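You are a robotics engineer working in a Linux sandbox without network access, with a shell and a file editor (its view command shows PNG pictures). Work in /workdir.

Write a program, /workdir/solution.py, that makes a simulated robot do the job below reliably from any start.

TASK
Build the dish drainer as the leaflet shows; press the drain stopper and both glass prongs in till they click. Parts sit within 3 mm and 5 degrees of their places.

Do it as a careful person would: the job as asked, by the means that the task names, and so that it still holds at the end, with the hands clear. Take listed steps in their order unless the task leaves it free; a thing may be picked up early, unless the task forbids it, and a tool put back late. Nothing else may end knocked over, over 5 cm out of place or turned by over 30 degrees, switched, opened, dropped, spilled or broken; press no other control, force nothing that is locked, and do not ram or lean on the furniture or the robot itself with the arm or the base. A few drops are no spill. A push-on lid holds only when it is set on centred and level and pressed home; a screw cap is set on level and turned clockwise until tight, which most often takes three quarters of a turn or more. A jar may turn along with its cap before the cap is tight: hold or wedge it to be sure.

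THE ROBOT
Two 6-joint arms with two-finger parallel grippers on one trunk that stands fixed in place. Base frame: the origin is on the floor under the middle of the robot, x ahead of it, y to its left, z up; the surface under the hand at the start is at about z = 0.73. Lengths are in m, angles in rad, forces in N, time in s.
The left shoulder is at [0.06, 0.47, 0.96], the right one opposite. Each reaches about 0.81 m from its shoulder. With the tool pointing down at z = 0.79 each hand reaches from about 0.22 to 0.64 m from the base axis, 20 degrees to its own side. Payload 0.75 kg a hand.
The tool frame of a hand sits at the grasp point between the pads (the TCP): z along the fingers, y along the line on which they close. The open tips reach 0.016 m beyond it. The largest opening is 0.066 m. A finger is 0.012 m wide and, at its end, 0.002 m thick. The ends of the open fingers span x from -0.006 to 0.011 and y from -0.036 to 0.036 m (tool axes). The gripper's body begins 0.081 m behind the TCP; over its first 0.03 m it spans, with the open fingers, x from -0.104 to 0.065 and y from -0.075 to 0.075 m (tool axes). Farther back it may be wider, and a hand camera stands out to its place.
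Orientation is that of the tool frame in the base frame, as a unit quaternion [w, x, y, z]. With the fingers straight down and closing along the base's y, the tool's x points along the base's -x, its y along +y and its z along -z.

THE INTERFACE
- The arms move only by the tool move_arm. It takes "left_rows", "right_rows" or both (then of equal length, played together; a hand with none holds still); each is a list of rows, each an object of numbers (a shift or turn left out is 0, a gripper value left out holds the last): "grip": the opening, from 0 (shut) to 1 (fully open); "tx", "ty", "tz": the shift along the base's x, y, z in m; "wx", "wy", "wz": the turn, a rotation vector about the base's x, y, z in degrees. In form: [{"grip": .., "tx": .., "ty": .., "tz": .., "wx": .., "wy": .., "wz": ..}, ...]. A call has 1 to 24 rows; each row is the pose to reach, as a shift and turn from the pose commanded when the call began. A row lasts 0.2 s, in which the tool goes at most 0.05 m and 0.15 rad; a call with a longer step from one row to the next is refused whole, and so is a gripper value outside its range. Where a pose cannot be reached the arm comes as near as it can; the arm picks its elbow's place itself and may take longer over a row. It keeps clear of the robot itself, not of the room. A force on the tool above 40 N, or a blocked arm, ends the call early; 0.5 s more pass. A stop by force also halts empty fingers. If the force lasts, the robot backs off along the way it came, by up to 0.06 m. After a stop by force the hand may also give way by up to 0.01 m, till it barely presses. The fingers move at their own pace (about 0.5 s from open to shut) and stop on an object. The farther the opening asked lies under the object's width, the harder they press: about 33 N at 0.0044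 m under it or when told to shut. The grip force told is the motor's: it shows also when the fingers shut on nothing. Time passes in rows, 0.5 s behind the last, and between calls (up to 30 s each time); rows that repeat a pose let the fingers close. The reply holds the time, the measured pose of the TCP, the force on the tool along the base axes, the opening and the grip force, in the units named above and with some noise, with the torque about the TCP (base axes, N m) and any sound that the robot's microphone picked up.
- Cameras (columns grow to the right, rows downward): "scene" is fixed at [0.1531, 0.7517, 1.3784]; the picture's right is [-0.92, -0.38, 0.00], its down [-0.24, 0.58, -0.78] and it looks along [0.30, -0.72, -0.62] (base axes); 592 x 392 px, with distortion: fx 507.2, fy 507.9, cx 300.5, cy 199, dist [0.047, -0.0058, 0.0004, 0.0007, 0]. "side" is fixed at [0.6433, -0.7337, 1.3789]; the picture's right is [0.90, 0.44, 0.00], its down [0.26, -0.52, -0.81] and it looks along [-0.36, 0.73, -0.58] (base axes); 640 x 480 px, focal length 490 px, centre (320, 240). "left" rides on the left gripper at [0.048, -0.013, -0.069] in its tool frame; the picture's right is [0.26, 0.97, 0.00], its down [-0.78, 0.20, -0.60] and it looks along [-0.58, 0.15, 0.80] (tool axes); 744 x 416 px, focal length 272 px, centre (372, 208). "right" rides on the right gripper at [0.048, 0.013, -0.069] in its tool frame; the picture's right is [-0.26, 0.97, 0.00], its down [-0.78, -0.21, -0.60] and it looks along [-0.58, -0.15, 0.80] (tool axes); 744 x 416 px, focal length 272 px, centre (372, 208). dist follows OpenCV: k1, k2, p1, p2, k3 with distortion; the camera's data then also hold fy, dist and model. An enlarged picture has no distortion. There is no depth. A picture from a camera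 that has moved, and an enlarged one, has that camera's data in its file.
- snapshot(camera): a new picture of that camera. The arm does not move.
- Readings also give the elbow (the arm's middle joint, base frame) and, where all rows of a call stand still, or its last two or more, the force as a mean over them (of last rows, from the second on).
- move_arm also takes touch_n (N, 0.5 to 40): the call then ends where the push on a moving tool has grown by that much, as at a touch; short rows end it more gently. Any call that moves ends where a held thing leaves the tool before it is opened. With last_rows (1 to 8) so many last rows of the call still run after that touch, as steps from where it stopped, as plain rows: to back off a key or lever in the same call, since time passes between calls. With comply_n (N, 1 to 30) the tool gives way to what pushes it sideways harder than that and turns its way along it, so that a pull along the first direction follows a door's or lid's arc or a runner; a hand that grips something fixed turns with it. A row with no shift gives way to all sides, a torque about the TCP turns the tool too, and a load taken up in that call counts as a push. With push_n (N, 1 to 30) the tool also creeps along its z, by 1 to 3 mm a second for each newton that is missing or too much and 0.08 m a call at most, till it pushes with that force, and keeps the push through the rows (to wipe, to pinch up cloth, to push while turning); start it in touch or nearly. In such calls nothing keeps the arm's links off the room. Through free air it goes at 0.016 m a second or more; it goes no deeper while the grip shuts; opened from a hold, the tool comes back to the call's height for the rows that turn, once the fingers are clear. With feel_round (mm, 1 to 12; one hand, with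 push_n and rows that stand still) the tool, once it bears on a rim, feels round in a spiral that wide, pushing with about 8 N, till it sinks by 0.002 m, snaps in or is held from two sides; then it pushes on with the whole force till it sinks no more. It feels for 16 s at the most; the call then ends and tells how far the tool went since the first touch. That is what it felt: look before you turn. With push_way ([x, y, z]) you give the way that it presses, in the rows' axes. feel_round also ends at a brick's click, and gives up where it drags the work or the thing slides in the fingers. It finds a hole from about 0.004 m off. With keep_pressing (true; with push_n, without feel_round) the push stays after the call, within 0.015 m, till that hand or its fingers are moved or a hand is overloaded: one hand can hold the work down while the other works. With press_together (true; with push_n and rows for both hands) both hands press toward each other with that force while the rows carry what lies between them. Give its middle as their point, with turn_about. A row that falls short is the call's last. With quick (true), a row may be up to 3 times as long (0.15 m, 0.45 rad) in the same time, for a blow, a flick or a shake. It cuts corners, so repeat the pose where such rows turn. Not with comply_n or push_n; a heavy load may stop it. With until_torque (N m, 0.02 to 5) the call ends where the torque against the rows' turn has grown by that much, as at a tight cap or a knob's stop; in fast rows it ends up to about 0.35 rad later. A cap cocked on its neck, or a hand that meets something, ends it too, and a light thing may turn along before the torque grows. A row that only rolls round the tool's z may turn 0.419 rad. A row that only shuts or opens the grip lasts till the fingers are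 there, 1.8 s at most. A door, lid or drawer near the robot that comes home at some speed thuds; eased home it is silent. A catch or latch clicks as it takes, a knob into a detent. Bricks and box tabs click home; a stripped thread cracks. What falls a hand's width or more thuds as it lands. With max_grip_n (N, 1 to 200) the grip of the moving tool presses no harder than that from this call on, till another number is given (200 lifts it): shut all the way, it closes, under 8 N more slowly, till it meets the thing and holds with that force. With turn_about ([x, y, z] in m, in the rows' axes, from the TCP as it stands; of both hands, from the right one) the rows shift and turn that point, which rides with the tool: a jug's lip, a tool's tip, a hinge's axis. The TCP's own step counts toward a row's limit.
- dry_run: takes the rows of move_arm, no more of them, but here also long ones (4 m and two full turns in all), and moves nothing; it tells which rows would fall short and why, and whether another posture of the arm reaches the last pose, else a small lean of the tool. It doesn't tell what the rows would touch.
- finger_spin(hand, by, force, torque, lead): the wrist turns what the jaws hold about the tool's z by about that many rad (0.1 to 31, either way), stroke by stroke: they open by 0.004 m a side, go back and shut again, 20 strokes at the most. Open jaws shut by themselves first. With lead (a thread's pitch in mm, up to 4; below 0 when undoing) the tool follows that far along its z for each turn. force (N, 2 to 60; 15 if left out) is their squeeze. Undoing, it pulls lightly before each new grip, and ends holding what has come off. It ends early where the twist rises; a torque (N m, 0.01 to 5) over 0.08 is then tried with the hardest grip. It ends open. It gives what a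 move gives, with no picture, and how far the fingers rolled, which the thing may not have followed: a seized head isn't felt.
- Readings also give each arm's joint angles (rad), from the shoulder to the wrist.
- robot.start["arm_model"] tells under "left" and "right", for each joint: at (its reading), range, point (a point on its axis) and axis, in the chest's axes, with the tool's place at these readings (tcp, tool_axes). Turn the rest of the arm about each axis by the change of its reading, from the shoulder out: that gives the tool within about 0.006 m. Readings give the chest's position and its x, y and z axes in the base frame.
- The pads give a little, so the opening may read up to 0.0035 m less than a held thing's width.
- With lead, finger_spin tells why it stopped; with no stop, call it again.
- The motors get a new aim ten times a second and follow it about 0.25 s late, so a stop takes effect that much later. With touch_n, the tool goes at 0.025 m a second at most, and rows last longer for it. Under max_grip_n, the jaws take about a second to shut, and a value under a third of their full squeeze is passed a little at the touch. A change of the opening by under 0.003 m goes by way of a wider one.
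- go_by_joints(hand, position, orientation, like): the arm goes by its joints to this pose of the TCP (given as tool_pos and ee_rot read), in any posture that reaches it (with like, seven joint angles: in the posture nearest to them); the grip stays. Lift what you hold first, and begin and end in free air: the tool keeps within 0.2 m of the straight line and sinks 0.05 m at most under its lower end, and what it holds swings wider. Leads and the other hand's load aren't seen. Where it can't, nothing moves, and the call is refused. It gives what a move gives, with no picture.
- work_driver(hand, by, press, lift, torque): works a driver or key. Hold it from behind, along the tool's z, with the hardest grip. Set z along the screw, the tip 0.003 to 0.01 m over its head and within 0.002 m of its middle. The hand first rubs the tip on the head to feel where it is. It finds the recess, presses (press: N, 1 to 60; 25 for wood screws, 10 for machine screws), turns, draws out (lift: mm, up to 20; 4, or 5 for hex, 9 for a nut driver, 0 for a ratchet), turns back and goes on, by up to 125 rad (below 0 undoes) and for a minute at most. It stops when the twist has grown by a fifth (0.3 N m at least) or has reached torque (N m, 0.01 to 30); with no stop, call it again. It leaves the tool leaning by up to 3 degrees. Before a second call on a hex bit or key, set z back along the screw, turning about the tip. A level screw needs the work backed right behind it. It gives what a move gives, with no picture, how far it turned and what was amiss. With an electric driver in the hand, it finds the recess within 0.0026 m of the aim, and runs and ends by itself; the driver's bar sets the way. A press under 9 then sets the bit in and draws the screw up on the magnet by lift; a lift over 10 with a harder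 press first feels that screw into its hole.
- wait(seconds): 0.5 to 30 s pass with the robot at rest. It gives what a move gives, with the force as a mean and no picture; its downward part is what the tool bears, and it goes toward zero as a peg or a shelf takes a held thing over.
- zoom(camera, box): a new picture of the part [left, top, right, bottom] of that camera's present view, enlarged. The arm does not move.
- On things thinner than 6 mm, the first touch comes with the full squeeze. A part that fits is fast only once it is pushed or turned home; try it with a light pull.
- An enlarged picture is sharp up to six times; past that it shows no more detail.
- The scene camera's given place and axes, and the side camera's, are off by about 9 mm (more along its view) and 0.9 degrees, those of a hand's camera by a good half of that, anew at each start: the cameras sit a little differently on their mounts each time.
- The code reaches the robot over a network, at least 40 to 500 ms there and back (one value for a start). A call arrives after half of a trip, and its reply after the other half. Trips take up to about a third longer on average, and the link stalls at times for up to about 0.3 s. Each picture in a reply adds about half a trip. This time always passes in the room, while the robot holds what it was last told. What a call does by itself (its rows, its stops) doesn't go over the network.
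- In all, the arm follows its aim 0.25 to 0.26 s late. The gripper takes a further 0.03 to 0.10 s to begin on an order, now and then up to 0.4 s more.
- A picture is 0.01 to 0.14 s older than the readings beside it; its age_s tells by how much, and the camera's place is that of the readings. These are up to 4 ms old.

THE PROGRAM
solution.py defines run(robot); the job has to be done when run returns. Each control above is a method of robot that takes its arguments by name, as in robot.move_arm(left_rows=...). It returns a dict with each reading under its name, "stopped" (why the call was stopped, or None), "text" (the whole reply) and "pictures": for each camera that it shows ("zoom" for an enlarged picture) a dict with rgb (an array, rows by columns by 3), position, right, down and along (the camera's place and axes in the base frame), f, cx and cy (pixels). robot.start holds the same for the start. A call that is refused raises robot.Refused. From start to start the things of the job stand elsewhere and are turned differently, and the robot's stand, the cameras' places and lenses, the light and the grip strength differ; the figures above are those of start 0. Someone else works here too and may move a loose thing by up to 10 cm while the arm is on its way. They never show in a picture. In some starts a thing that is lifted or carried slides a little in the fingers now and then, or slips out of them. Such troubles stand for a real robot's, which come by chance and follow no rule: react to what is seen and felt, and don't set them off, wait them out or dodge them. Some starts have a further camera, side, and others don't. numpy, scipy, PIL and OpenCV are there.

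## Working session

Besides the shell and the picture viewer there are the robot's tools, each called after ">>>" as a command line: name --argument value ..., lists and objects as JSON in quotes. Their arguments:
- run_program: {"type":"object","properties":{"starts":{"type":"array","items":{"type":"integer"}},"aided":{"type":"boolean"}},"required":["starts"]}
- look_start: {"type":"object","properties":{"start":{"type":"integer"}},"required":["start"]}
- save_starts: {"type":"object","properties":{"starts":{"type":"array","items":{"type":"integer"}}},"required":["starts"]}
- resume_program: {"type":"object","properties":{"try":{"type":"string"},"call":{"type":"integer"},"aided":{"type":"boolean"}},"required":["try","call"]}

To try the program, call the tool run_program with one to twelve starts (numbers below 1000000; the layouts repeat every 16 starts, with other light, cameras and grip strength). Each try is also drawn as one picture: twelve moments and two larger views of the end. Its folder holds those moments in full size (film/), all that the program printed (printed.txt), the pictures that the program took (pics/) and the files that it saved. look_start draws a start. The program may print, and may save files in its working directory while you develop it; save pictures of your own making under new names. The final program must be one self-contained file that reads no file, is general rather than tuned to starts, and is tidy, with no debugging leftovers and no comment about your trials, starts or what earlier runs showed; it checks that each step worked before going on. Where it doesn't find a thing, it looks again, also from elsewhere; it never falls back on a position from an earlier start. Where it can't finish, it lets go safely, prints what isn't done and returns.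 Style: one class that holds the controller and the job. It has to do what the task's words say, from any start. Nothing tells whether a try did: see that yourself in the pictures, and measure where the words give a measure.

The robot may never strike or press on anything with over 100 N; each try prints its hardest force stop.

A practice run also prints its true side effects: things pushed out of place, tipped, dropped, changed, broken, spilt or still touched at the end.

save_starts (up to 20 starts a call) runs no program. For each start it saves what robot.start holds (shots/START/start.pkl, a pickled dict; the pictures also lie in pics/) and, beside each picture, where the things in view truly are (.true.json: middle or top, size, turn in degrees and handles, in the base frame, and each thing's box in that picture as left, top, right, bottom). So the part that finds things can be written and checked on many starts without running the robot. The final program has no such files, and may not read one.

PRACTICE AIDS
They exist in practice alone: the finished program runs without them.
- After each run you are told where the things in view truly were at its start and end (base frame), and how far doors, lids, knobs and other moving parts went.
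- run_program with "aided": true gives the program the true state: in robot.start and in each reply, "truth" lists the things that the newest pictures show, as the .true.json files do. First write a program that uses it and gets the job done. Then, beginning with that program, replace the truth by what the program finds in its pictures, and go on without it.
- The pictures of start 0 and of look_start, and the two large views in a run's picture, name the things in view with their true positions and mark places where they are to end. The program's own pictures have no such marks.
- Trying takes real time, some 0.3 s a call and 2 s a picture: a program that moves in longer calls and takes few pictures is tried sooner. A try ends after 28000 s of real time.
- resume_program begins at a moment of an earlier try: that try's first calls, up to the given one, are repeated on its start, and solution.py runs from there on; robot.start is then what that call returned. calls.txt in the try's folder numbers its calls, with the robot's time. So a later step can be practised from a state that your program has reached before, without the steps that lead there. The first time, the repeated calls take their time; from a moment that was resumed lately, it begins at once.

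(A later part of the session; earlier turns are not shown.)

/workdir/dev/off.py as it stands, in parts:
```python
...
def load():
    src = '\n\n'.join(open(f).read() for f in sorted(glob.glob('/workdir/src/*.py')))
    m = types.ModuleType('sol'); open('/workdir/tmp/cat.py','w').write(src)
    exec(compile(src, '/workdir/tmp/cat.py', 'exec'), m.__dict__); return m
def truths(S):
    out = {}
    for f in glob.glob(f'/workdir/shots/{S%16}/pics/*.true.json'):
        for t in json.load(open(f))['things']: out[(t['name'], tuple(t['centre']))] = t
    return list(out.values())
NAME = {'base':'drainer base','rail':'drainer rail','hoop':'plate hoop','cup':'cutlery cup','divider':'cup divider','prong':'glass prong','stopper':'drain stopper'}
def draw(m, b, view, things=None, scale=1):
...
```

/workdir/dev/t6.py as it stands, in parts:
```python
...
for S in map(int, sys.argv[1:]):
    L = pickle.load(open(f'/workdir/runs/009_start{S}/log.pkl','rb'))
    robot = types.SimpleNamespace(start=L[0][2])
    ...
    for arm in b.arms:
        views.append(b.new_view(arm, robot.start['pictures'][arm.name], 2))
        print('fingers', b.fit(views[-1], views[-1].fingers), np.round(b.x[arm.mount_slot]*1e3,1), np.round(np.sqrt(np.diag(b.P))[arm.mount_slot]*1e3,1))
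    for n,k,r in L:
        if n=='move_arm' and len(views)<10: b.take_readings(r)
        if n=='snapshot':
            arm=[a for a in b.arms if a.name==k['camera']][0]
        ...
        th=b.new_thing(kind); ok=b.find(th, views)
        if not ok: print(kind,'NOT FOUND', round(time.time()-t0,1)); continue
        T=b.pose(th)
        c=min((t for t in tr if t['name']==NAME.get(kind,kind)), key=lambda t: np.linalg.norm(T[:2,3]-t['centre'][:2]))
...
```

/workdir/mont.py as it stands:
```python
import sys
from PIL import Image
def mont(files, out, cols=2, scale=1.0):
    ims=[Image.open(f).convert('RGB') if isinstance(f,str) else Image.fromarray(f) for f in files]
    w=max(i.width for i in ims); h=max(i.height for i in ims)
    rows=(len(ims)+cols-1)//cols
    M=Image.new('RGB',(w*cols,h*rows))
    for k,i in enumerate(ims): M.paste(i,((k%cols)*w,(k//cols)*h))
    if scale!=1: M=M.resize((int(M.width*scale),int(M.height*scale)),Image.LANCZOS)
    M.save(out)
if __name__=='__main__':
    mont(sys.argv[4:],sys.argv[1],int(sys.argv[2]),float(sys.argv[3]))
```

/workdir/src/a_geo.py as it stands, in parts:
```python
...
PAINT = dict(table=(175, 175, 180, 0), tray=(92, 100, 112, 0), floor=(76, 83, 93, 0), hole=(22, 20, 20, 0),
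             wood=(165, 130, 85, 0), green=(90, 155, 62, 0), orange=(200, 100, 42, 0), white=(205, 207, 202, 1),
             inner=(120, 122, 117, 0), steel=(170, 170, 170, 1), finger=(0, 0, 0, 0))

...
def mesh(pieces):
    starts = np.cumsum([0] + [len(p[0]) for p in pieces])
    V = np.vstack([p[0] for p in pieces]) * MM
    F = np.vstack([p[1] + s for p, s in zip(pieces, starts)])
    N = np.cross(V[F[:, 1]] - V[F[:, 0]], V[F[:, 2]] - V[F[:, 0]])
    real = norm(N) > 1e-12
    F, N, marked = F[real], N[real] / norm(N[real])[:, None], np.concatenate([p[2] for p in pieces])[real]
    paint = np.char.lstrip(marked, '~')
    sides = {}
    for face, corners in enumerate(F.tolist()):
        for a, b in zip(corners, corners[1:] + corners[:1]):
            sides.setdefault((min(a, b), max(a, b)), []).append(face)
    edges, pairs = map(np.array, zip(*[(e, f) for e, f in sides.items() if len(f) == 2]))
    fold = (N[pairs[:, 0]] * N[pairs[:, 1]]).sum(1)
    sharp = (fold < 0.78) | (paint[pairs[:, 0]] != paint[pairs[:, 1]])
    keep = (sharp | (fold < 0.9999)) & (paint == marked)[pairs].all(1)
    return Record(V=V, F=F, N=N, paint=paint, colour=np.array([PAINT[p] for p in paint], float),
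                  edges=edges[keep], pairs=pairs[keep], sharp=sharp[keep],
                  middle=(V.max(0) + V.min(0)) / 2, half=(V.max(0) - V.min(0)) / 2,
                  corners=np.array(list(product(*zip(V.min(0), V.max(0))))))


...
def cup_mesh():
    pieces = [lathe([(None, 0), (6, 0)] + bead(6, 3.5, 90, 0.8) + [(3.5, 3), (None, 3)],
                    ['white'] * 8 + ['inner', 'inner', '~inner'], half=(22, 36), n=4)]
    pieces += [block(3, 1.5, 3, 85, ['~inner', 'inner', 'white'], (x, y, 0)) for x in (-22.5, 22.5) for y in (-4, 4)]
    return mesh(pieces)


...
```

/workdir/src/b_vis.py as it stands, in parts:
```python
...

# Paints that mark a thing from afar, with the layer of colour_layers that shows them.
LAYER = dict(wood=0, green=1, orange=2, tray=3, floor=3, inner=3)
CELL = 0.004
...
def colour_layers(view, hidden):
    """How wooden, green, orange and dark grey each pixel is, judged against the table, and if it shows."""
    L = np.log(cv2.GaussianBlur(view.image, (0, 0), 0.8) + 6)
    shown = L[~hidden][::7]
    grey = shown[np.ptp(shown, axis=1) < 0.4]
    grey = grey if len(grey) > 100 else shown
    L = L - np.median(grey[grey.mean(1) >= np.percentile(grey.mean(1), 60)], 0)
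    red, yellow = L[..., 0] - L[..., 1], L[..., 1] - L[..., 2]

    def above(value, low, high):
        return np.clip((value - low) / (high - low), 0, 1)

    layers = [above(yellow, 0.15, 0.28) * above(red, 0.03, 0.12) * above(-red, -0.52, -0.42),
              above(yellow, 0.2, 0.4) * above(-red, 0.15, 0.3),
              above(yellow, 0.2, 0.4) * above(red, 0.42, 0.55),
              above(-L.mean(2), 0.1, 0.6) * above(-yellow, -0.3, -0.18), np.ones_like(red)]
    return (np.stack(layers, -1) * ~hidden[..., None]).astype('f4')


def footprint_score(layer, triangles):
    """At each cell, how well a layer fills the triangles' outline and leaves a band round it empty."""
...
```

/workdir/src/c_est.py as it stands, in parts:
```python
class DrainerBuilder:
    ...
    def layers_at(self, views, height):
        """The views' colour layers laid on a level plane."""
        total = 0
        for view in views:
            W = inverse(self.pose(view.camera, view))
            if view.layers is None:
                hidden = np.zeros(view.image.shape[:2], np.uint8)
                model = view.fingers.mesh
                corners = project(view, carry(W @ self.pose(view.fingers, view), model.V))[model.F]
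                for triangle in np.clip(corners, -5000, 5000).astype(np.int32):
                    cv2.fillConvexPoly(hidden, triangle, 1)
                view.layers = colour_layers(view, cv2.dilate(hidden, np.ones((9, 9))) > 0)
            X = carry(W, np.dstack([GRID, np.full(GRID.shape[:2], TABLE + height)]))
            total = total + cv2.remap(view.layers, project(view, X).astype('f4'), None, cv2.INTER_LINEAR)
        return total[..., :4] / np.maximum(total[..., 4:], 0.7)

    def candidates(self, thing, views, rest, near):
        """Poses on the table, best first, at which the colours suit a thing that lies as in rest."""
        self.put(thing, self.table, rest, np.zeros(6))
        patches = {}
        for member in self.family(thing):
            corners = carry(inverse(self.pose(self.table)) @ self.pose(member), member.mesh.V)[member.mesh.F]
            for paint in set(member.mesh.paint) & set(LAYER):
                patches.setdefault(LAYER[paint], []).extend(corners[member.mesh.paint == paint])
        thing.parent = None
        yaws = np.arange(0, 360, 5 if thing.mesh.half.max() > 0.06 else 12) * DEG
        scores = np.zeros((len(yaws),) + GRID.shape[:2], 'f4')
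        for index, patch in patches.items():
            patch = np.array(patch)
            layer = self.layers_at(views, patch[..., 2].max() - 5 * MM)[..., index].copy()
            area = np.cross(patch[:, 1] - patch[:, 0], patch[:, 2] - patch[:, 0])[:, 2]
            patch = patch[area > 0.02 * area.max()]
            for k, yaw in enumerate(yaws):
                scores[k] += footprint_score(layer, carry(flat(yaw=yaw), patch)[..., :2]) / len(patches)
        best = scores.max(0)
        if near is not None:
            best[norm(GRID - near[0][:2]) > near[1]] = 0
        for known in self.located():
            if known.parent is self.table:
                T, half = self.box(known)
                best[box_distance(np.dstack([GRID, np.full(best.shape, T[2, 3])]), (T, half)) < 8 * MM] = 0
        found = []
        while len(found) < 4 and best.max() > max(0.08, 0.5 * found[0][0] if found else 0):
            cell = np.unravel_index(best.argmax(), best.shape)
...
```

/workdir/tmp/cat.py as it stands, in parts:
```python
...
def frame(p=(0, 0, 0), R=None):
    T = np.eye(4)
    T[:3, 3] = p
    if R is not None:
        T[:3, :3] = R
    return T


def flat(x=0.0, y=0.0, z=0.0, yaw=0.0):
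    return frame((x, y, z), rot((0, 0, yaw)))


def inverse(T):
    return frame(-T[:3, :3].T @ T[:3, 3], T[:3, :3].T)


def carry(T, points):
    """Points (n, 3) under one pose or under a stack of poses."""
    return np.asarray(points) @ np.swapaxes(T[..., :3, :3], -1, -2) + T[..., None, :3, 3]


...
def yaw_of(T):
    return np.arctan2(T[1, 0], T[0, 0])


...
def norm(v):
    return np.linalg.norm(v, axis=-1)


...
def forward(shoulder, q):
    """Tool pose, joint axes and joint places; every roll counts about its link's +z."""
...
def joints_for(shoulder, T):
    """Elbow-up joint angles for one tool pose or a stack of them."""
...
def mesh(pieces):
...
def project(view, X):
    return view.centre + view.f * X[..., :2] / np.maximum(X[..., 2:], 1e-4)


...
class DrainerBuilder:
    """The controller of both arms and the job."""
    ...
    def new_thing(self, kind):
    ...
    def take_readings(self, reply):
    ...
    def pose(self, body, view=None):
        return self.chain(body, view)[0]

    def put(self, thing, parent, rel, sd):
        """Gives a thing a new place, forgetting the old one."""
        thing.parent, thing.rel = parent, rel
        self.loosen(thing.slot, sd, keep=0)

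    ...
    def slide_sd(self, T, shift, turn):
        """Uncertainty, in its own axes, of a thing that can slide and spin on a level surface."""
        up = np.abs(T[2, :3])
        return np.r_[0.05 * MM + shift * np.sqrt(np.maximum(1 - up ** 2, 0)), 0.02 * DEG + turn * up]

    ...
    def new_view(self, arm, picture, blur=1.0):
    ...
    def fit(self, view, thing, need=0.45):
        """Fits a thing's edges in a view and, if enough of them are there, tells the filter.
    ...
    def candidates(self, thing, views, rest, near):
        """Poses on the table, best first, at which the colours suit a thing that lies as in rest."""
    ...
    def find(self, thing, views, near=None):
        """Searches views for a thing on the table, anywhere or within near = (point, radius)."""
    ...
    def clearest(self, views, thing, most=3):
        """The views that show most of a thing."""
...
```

View /workdir/tmp/sv15.png

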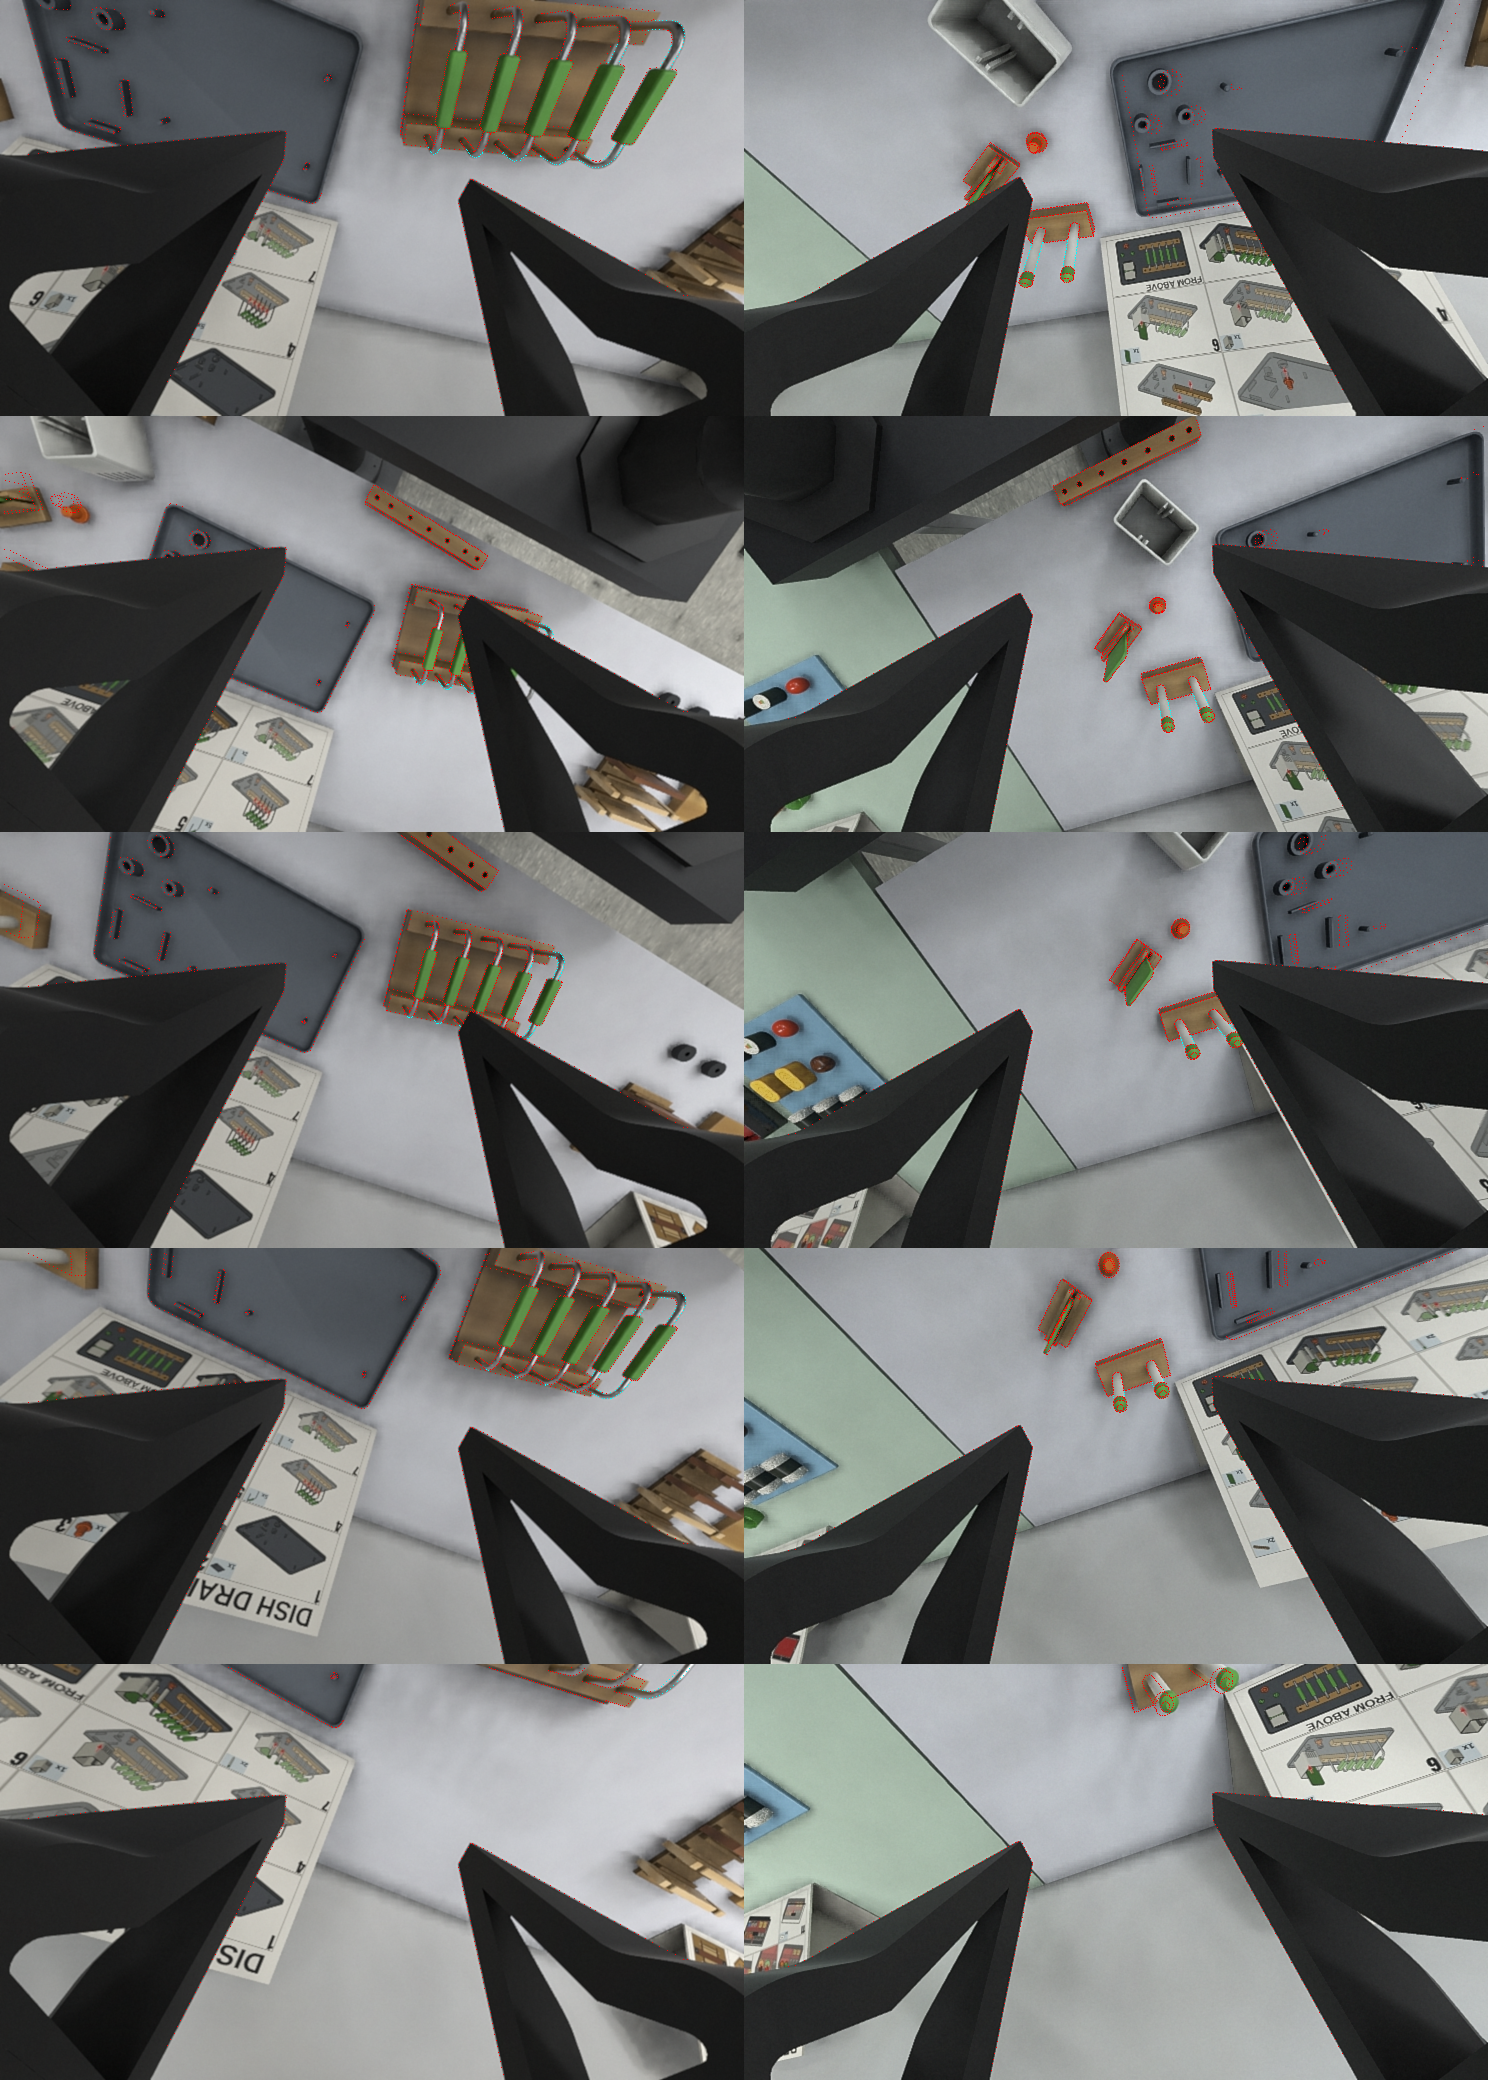

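```bash
cd /workdir/dev && python3 t6.py 14 13 10 4
```

```text
fingers (np.float64(0.8650709748605663), 191) [ 0.9 -7.3  3.2  2.2  5.2 -4.8] [0.4 0.2 0.2 2.8 4.4 1.4]
fingers (np.float64(0.9027520335154752), 187) [ 4.9  0.7 -1.4  0.8 -2.6  7.2] [0.3 0.2 0.2 2.7 3.6 1.3]
init 0.0762488842010498
base [-3.1 -1. ] 0.4 0.9
hoop holder [-5.2  0.1] 179.8 0.7
prong holder [-4.7 -0.7] -179.8 0.3
divider rack [-5.3 -0.4] 179.5 0.3
rail [-5.6 -0.1] -180.0 0.5
rail [-4.5  0.3] -179.5 0.6
cup NOT FOUND 0.4
stopper [-5.7 -0.2] -146.5 0.2
fingers (np.float64(0.8714459289990634), 199) [ 0.   1.9  5.2  0.3 -8.4 -6.8] [0.3 0.2 0.2 2.7 3.5 1.3]
fingers (np.float64(0.8854879296386073), 181) [  0.    2.9  -6.8   0.4 -10.1   6.1] [0.4 0.2 0.2 2.9 3.8 1.4]
init 0.06850934028625488
base [-13.9   5.3] 2.0 0.9
hoop holder [-3.4 -6.4] 179.7 0.8
prong holder [-5.3  7.3] -177.6 0.5
divider rack [-8.4  4.2] -178.4 0.3
rail [-5.4  0.4] 179.7 0.6
rail [-3.5 -1.1] 0.0 0.6
cup NOT FOUND 0.4
stopper [-2.7 -0.6] -148.9 0.2
fingers (np.float64(0.8752396248940482), 196) [ 1.2  2.5  5.5  2.5 -0.3 -1.2] [0.3 0.2 0.2 2.6 3.4 1.2]
fingers (np.float64(0.899640465908174), 179) [-5.3  2.5 -8.4 -3.5 -4.9  6.8] [0.4 0.3 0.2 3.  3.9 1.5]
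init 0.0730752944946289
base [-3.5  8.2] 0.3 0.9
hoop holder [-5.6  5.1] -179.8 1.0Traceback (most recent call last):
  File "/workdir/dev/t6.py", line 24, in <module>
    c=min((t for t in tr if t['name']==NAME.get(kind,kind)), key=lambda t: np.linalg.norm(T[:2,3]-t['centre'][:2]))
ValueError: min() iterable argument is empty
```

```bash
cd /workdir/dev && cat > t7.py <<'EOF'
from off import *
m = load()
ims=[]
for S in map(int, sys.argv[1:]):
    L = pickle.load(open(f'/workdir/runs/009_start{S}/log.pkl','rb'))
    robot = types.SimpleNamespace(start=L[0][2])
    b = m.DrainerBuilder(robot)
    views = []
    for arm in b.arms:
        views.append(b.new_view(arm, robot.start['pictures'][arm.name], 2)); b.fit(views[-1], views[-1].fingers)
    for n,k,r in L:
        if n=='move_arm' and len(views)<10: b.take_readings(r)
        if n=='snapshot':
            arm=[a for a in b.arms if a.name==k['camera']][0]
            views.append(b.new_view(arm, r['pictures'][arm.name], 6))
    tr = truths(S)
    for kind in ['base','rail','rail']:
        th=b.new_thing(kind); ok=b.find(th, views)
    c=[t for t in tr if t['name']=='cutlery cup'][0]; print(S,'true',c['centre'],c['yaw'])
    th=b.new_thing('cup')
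    for score,rel in b.candidates(th,views,np.eye(4),None):
        x,P=b.x.copy(),b.P.copy()
        b.put(th,b.table,rel,b.slide_sd(rel,.005,.1))
        vs=b.clearest(views,th)
        print(' ',round(score,2),np.round(rel[:2,3],3),round(np.degrees(m.yaw_of(rel))),[np.round(b.fit(v,th,0.2),2) for v in vs])
        th.parent=None; b.x,b.P=x,P
    rel=m.flat(*c['centre'][:2],0,np.radians(c['yaw']))
    b.put(th,b.table,rel,b.slide_sd(rel,.008,.05))
    vs=b.clearest(views,th)
    print('  from truth',[np.round(b.fit(v,th,0.2),2) for v in vs])
    for v in vs:
        u=m.project(v,m.carry(m.inverse(b.pose(v.camera,v))@b.pose(th),[[0,0,.05]]))[0].astype(int)*3
        im=np.pad(draw(m,b,v,[th],3),((200,200),(200,200),(0,0)))
        u=np.clip(u,0,None)
        ims.append(im[u[1]+30:u[1]+370,u[0]+30:u[0]+370])
mont(ims,'/workdir/tmp/a.png',3)
EOF
python3 t7.py 15 14 13
```

```text
15 true [0.3, -0.148, 0.775] -62.0
  0.69 [ 0.144 -0.624] 168 [array([  0.31, 123.  ]), array([ 0.19, 75.  ])]
  0.64 [0.148 0.6  ] 12 [array([  0.27, 132.  ]), array([  0.11, 106.  ])]
  0.56 [ 0.188 -0.192] 0 [array([  0.38, 110.  ])]
  0.53 [ 0.176 -0.236] 156 [array([  0.37, 103.  ])]
  from truth [array([  0.77, 265.  ]), array([  0.76, 175.  ]), array([ 0.8, 95. ])]
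14 true [0.542, -0.487, 0.775] 139.0
  0.6 [ 0.188 -0.168] 156 [array([  0.24, 166.  ])]
  0.54 [0.192 0.192] 24 [array([  0.4, 184. ])]
  0.54 [0.144 0.584] 0 [array([  0.25, 129.  ]), array([  0.23, 112.  ])]
  0.52 [ 0.54  -0.492] 144 [array([  0.68, 152.  ]), array([  0.74, 112.  ]), array([  0.6, 113. ])]
  from truth [array([  0.69, 150.  ]), array([  0.74, 113.  ]), array([  0.69, 112.  ])]
13 true [0.595, -0.423, 0.775] -75.0
  0.64 [0.144 0.584] 0 [array([  0.24, 124.  ]), array([ 0.3, 47. ])]
  0.59 [0.264 0.072] 24 [array([  0.24, 196.  ]), array([4.e-02, 8.e+01]), array([  0.45, 100.  ])]
  0.57 [0.152 0.296] 12 [array([  0.19, 172.  ])]
  0.53 [0.148 0.54 ] 0 [array([  0.24, 136.  ]), array([ 0.18, 86.  ])]
  from truth [array([  0.63, 158.  ]), array([  0.48, 141.  ]), array([  0.46, 133.  ])]
```

View /workdir/tmp/a.png

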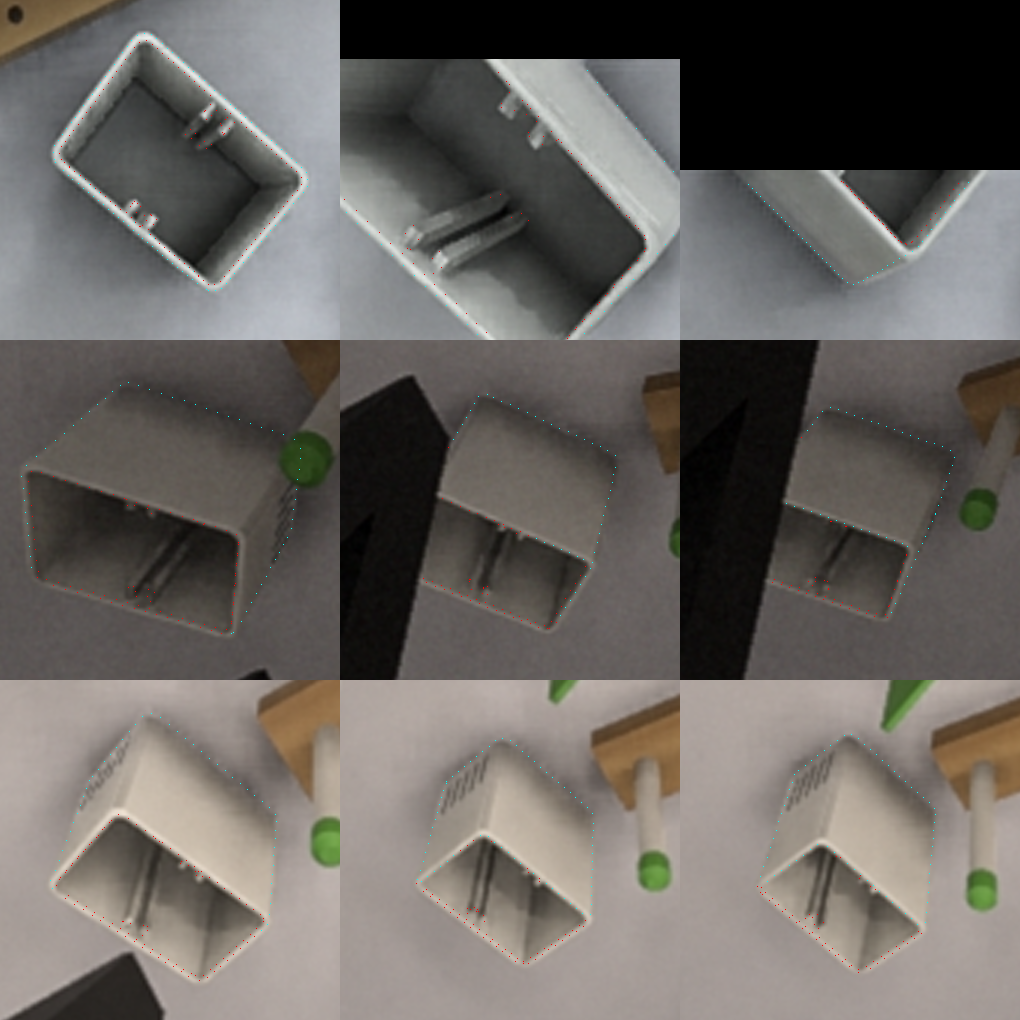

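```bash
cd /workdir && python3 - <<'EOF'
import re
p='src/b_vis.py'; s=open(p).read()
s=s.replace("""# Paints that mark a thing from afar, with the layer of colour_layers that shows them.
LAYER = dict(wood=0, green=1, orange=2, tray=3, floor=3, inner=3)""","""# The paints that show in each layer of colour_layers.
LAYERS = [['wood'], ['green'], ['orange'], ['tray', 'floor', 'inner'], ['inner']]""")
s=s.replace("How wooden, green, orange and dark grey each","How wooden, green, orange, dark and cream each")
s=s.replace("""above(-yellow, -0.3, -0.18), np.ones_like(red)]""","""above(-yellow, -0.3, -0.18),
              above(yellow, 0.02, 0.06) * above(-yellow, -0.2, -0.14) * above(L.mean(2), -1.1, -0.8), np.ones_like(red)]""")
open(p,'w').write(s)
p='src/c_est.py'; s=open(p).read()
s=s.replace("return total[..., :4] / np.maximum(total[..., 4:], 0.7)","return total[..., :-1] / np.maximum(total[..., -1:], 0.7)")
s=s.replace("""            for paint in set(member.mesh.paint) & set(LAYER):
                patches.setdefault(LAYER[paint], []).extend(corners[member.mesh.paint == paint])
""","""            for index, paints in enumerate(LAYERS):
                if set(paints) & set(member.mesh.paint):
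                    patches.setdefault(index, []).extend(corners[np.isin(member.mesh.paint, paints)])
""")
s=s.replace("scores = np.zeros((len(yaws),)","scores = np.ones((len(yaws),)")
s=s.replace("""                scores[k] += footprint_score(layer, carry(flat(yaw=yaw), patch)[..., :2]) / len(patches)
        best = scores.max(0)
""","""                scores[k] *= np.maximum(footprint_score(layer, carry(flat(yaw=yaw), patch)[..., :2]), 0)
        best = scores.max(0) ** (1 / len(patches))
""")
open(p,'w').write(s)
p='dev/t6.py'; s=open(p).read()
s=s.replace("key=lambda t: np.linalg.norm(T[:2,3]-t['centre'][:2]))","key=lambda t: np.linalg.norm(T[:2,3]-t['centre'][:2]),default=dict(centre=[0,0],yaw=0))").replace("print('fingers', b.fit","(b.fit").replace("round(time.time()-t0,1))\n    mont","end=' | ')\n    print()\n    mont")
open(p,'w').write(s)
EOF
cd dev; python3 t7.py 15 14 13 10 4 | cut -c1-150; python3 t6.py 15 14 13 10 4
cat > t8.py <<'EOF'
from off import *
m = load()
from scipy.spatial.transform import Rotation
E=[];Tq=[];D=[]
for f in sorted(glob.glob('/workdir/runs/00[3-8]*/log.pkl')):
    L=pickle.load(open(f,'rb')); st=L[0][2]; lastq={}; bad=set()
    for n,k,r in L:
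        if n!='move_arm' or 'cmd' not in k: continue
        h=k['hand']
        if r['stopped'] or any('out of reach' in x for x in r): bad.add(h)
        if h in bad: continue
        sh=np.add(st['arm_model'][h]['point'][1], st['chest position'])
        w,*xyz=r[h+'_ee_rot']; T=m.frame(r[h+'_tool_pos'],Rotation.from_quat([*xyz,w]).as_matrix())
        q=m.joints_for(sh,T); qc=m.joints_for(sh,k['cmd'])
        T,ax,pl=m.forward(sh,q); J=np.c_[np.cross(ax,T[:3,3]-pl),ax]
        E.append((qc-q+np.pi)%(2*np.pi)-np.pi); Tq.append(J@np.r_[r[h+'_force'],r[h+'_moment']]); D.append(q-lastq.get(h,q)); lastq[h]=q
E,Tq,D=map(np.array,(E,Tq,D)); print(len(E))
for j in range(6):
    A=np.c_[E[:,j],np.ones(len(E))]; c=np.linalg.lstsq(A,Tq[:,j],rcond=None)[0]
    print(j,np.round(c,2),'res',np.std(A@c-Tq[:,j]).round(3),'up',np.percentile(E[D[:,j]>.004,j]*1e3,[10,50,90]).round(1),'down',np.percentile(E[D[:,j]<-.004,j]*1e3,[10,50,90]).round(1), 'tq', np.median(Tq[D[:,j]>.004,j]).round(2),np.median(Tq[D[:,j]<-.004,j]).round(2))
print(st['arm_model']['left']['range'])
EOF
python3 t8.py
```

```text
15 true [0.3, -0.148, 0.775] -62.0
  0.36 [ 0.3  -0.16] 120 [array([  0.76, 280.  ]), array([  0.75, 177.  ]), array([ 0.79, 95.  ])]
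  0.34 [ 0.188 -0.236] 0 [array([  0.23, 190.  ])]
  0.3 [ 0.7 -0.6] 36 [array([  0.25, 106.  ]), array([ 0.27, 49.  ]), array([ 0.24, 23.  ])]
  0.28 [ 0.16  -0.652] 84 [array([  0.38, 105.  ]), array([ 0.4, 45. ])]
  from truth [array([  0.77, 265.  ]), array([  0.76, 175.  ]), array([ 0.8, 95. ])]
14 true [0.542, -0.487, 0.775] 139.0
  0.46 [ 0.544 -0.492] 144 [array([  0.69, 153.  ]), array([  0.71, 106.  ]), array([  0.69, 113.  ])]
  0.39 [0.188 0.228] 0 [array([  0.4, 190. ])]
  0.37 [0.16  0.648] 96 [array([  0.17, 124.  ]), array([ 0.16, 95.  ])]
  0.35 [ 0.58 -0.66] 96 [array([  0.13, 108.  ]), array([ 0., 24.])]
  from truth [array([  0.69, 150.  ]), array([  0.74, 113.  ]), array([  0.69, 112.  ])]
13 true [0.595, -0.423, 0.775] -75.0
  0.48 [ 0.596 -0.42 ] 108 [array([  0.64, 157.  ]), array([  0.46, 138.  ]), array([  0.48, 133.  ])]
  0.48 [0.268 0.052] 0 [array([  0.32, 197.  ]), array([ 0.41, 71.  ]), array([ 0.57, 39.  ])]
  0.41 [ 0.264 -0.064] 0 [array([  0.33, 213.  ]), array([ 0.54, 42.  ])]
  0.4 [ 0.808 -0.652] 84 [array([8.00e-02, 1.11e+02]), array([ 0.2, 42. ]), array([ 0.9, 13. ])]
  from truth [array([  0.63, 158.  ]), array([  0.48, 141.  ]), array([  0.46, 133.  ])]
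10 true [0.438, -0.345, 0.775] 45.0
  0.53 [ 0.44 -0.34] 36 [array([  0.66, 254.  ]), array([  0.69, 231.  ]), array([  0.74, 194.  ])]
  0.44 [ 0.16  -0.652] 84 [array([  0.45, 120.  ]), array([ 0.31, 70.  ])]
  0.42 [ 0.824 -0.64 ] 0 [array([  0.33, 101.  ]), array([ 0.9, 16. ]), array([0., 0.])]
  0.39 [0.304 0.648] 84 [array([  0.31, 131.  ]), array([ 0.17, 70.  ]), array([ 0.36, 70.  ])]
  from truth [array([  0.65, 255.  ]), array([  0.68, 232.  ]), array([  0.75, 195.  ])]
4 true [0.482, -0.206, 0.775] -108.0
  0.52 [0.272 0.044] 12 [array([  0.32, 203.  ]), array([  0.27, 155.  ]), array([ 0.04, 39.  ])]
  0.43 [0.276 0.   ] 0 [array([  0.31, 205.  ]), array([  0.45, 135.  ]), array([1.10e-01, 1.47e+02])]
  0.38 [ 0.264 -0.04 ] 72 [array([  0.23, 189.  ]), array([1.20e-01, 1.27e+02]), array([ 0.41, 86.  ])]
  0.38 [0.26  0.648] 84 [array([  0.25, 120.  ]), array([  0.31, 122.  ]), array([ 0.65, 20.  ])]
  from truth [array([  0.71, 256.  ]), array([  0.73, 204.  ]), array([  0.73, 182.  ])]
init 0.0701296329498291
base [ 0.3 11.7] -0.5 | hoop holder [-1.6  7.2] -179.4 | prong holder [ 0.2 -8.1] 179.2 | divider rack [-2.2 -6.4] 179.0 | rail [0.6 5.4] 0.8 | rail [-0.8 -3.9] -0.2 | cup [ 0.8 -2.9] 179.5 | stopper [ 0.7 -4.9] -86.5 | 
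init 0.06490206718444824
base [-3.1 -1. ] 0.4 | hoop holder [-5.2  0.1] 179.8 | prong holder [-4.7 -0.7] -179.8 | divider rack [-5.3 -0.4] 179.5 | rail [-5.6 -0.1] -180.0 | rail [-4.5  0.3] -179.5 | cup [-3.5 -2.7] 0.5 | stopper [-4.9 -0.9] -145.7 | 
init 0.06154227256774902
base [-13.9   5.3] 2.0 | hoop holder [-3.4 -6.4] 179.7 | prong holder [-5.3  7.3] -177.6 | divider rack [-8.4  4.2] -178.4 | rail [-5.4  0.4] 179.7 | rail [-3.5 -1.1] 0.0 | cup NOT FOUND 0.5
stopper [-2.7 -0.6] -148.9 | 
init 0.06276178359985352
base [-3.5  8.2] 0.3 | hoop holder [-5.6  5.1] -179.8 | prong holder [ 707.9 -220.4] 91.2 | divider rack [-3.4  5. ] -179.7 | rail [-3.   5.5] 179.7 | rail [-3.6  4.2] 180.0 | cup [-3.1  3.2] -0.2 | stopper [-3.3  4.4] -46.6 | 
init 0.06273722648620605
base [-0.4 14.3] 0.4 | hoop holder [-1.2 11.2] -179.9 | prong holder [ 4.6 -3.1] -179.5 | divider rack [ 0.7 -1.5] 179.3 | rail [1.1 8.9] -179.3 | rail [0.7 4.1] -179.9 | cup NOT FOUND 0.6
stopper [-0.9  4.4] 56.7 | 
264
0 [-3.074e+01  3.000e-02] res 0.47 up [-3.   3.2 14.6] down [-8.  -0.7  6.1] tq -0.13 0.04
1 [-45.07   0.26] res 1.566 up [ 7.3 20.9 24.7] down [-33.8 -21.   17. ] tq -1.32 0.0
2 [-128.04   -1.78] res 2.817 up [-22.7 -14.9  10. ] down [-32.4 -22.3  -2.9] tq -2.95 4.37
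3 [-1.78 -0.03] res 0.206 up [-19.1  -2.2  11.8] down [-35.1  -6.4   7.8] tq -0.03 0.03
4 [31.59  0.2 ] res 1.863 up [-12.3   6.5  14.6] down [-17.3   5.   13.2] tq 1.69 -0.24
5 [-0.08  0.  ] res 0.043 up [-9.9  5.4 45.3] down [-9.4 -1.3 10.4] tq -0.0 0.01
[[-3.05433, 3.05433], [-1.81514, 1.22173], [0.0, 0.0], [0.03491, 3.10669], [-3.05433, 3.05433], [-1.8326, 2.19911], [-3.05433, 3.05433]]
```

```bash
cd /workdir && python3 - <<'EOF'
p='src/b_vis.py'; s=open(p).read()
s=s.replace("['tray', 'floor', 'inner'], ['inner']]","['tray', 'floor', 'inner'], ['rim']]")
s=s.replace("How wooden, green, orange, dark and cream each pixel is, judged against the table, and if it shows.","How far each pixel is wooden, green, orange, dark, or on a thin bright line, and if it shows.")
s=s.replace("""above(yellow, 0.02, 0.06) * above(-yellow, -0.2, -0.14) * above(L.mean(2), -1.1, -0.8), np.ones_like(red)]""","""cv2.dilate(above(ridge, 0.06, 0.2) * above(L.mean(2), -0.4, -0.2), np.ones((3, 3))), np.ones_like(red)]""")
s=s.replace("""L[..., 1] - L[..., 2]
""","""L[..., 1] - L[..., 2]
    ridge = cv2.morphologyEx(L.mean(2), cv2.MORPH_TOPHAT, np.ones((7, 7)))
""")
open(p,'w').write(s)
p='src/a_geo.py'; s=open(p).read()
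s=s.replace("['white'] * 8 + ['inner', 'inner', '~inner']","['white'] * 2 + ['rim'] * 6 + ['inner', 'inner', '~inner']")
s=s.replace("inner=(120, 122, 117, 0),","rim=(205, 207, 202, 1), inner=(120, 122, 117, 0),")
s=s.replace("""    sharp = (fold < 0.78) | (paint[pairs[:, 0]] != paint[pairs[:, 1]])
""","""    colour = np.array([PAINT[p] for p in paint], float)
    sharp = (fold < 0.78) | (colour[pairs[:, 0]] != colour[pairs[:, 1]]).any(1)
""").replace("colour=np.array([PAINT[p] for p in paint], float),","colour=colour,")
open(p,'w').write(s)
EOF
cd dev; python3 t7.py 15 14 13 10 4 | cut -c1-90 | grep -v from
cat >> t8.py <<'EOF'
small=np.flatnonzero((np.abs(D).max(1)<0.05)&(np.abs(D).max(1)>0)); small=small[small>0]
dE=E[small]-E[small-1]; dT=Tq[small]-Tq[small-1]; print(len(small))
for j in range(6):
    c=np.linalg.lstsq(dE,dT[:,j],rcond=None)[0]; print(j,np.round(c,1),np.std(dE@c-dT[:,j]).round(3),np.std(dT[:,j]).round(3))
EOF
python3 t8.py | tail -7
```

```text
15 true [0.3, -0.148, 0.775] -62.0
  0.47 [ 0.296 -0.16 ] 120 [array([  0.77, 280.  ]), array([  0.75, 177.  ]), array([ 0.79
  0.26 [0.684 0.208] 144 [array([  0.44, 146.  ]), array([  0.43, 132.  ]), array([  0.34,
14 true [0.542, -0.487, 0.775] 139.0
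  0.36 [ 0.54  -0.492] 132 [array([  0.69, 152.  ]), array([  0.68, 107.  ]), array([  0.6
  0.27 [ 0.58  -0.264] 168 [array([  0.41, 199.  ]), array([  0.45, 177.  ]), array([  0.4
  0.24 [ 0.664 -0.28 ] 132 [array([  0.38, 162.  ]), array([  0.42, 144.  ]), array([  0.3
  0.23 [ 0.568 -0.14 ] 144 [array([  0.23, 212.  ]), array([  0.3, 146. ]), array([  0.26,
13 true [0.595, -0.423, 0.775] -75.0
  0.39 [ 0.6   -0.424] 108 [array([  0.64, 157.  ]), array([  0.47, 138.  ]), array([  0.4
  0.28 [ 0.676 -0.224] 168 [array([  0.45, 141.  ]), array([  0.5, 133. ]), array([  0.42,
  0.24 [ 0.76  -0.232] 156 [array([  0.35, 137.  ]), array([  0.31, 127.  ]), array([  0.2
  0.21 [0.14  0.592] 12 [array([  0.27, 141.  ]), array([ 0.21, 52.  ])]
10 true [0.438, -0.345, 0.775] 45.0
  0.56 [ 0.44  -0.344] 48 [array([  0.66, 254.  ]), array([  0.68, 232.  ]), array([  0.75
  0.32 [0.812 0.192] 156 [array([  0.67, 123.  ]), array([  0.47, 121.  ]), array([  0.49,
4 true [0.482, -0.206, 0.775] -108.0
  0.55 [ 0.492 -0.2  ] 72 [array([  0.74, 259.  ]), array([  0.74, 182.  ]), array([  0.73
  0.3 [0.776 0.152] 132 [array([  0.6, 133. ]), array([  0.22, 109.  ]), array([ 0.35, 93.
172
0 [-21.2  -2.3  -0.5 -47.9   1.1  -0.8] 0.503 0.527
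1 [ -59.3  -85.4 -207.5   42.6 -279.5   17.7] 1.543 1.873
2 [-1.545e+02 -4.000e-01 -3.324e+02  7.230e+01 -5.193e+02  1.880e+01] 2.758 3.118
3 [-9.7  0.8  3.4 -4.1  6.   0.8] 0.166 0.168
4 [-100.3   43.8 -187.5   36.4 -312.2    8.9] 1.479 1.726
5 [-1.1 -0.3  0.8 -3.3  1.  -5.7] 0.05 0.052
```

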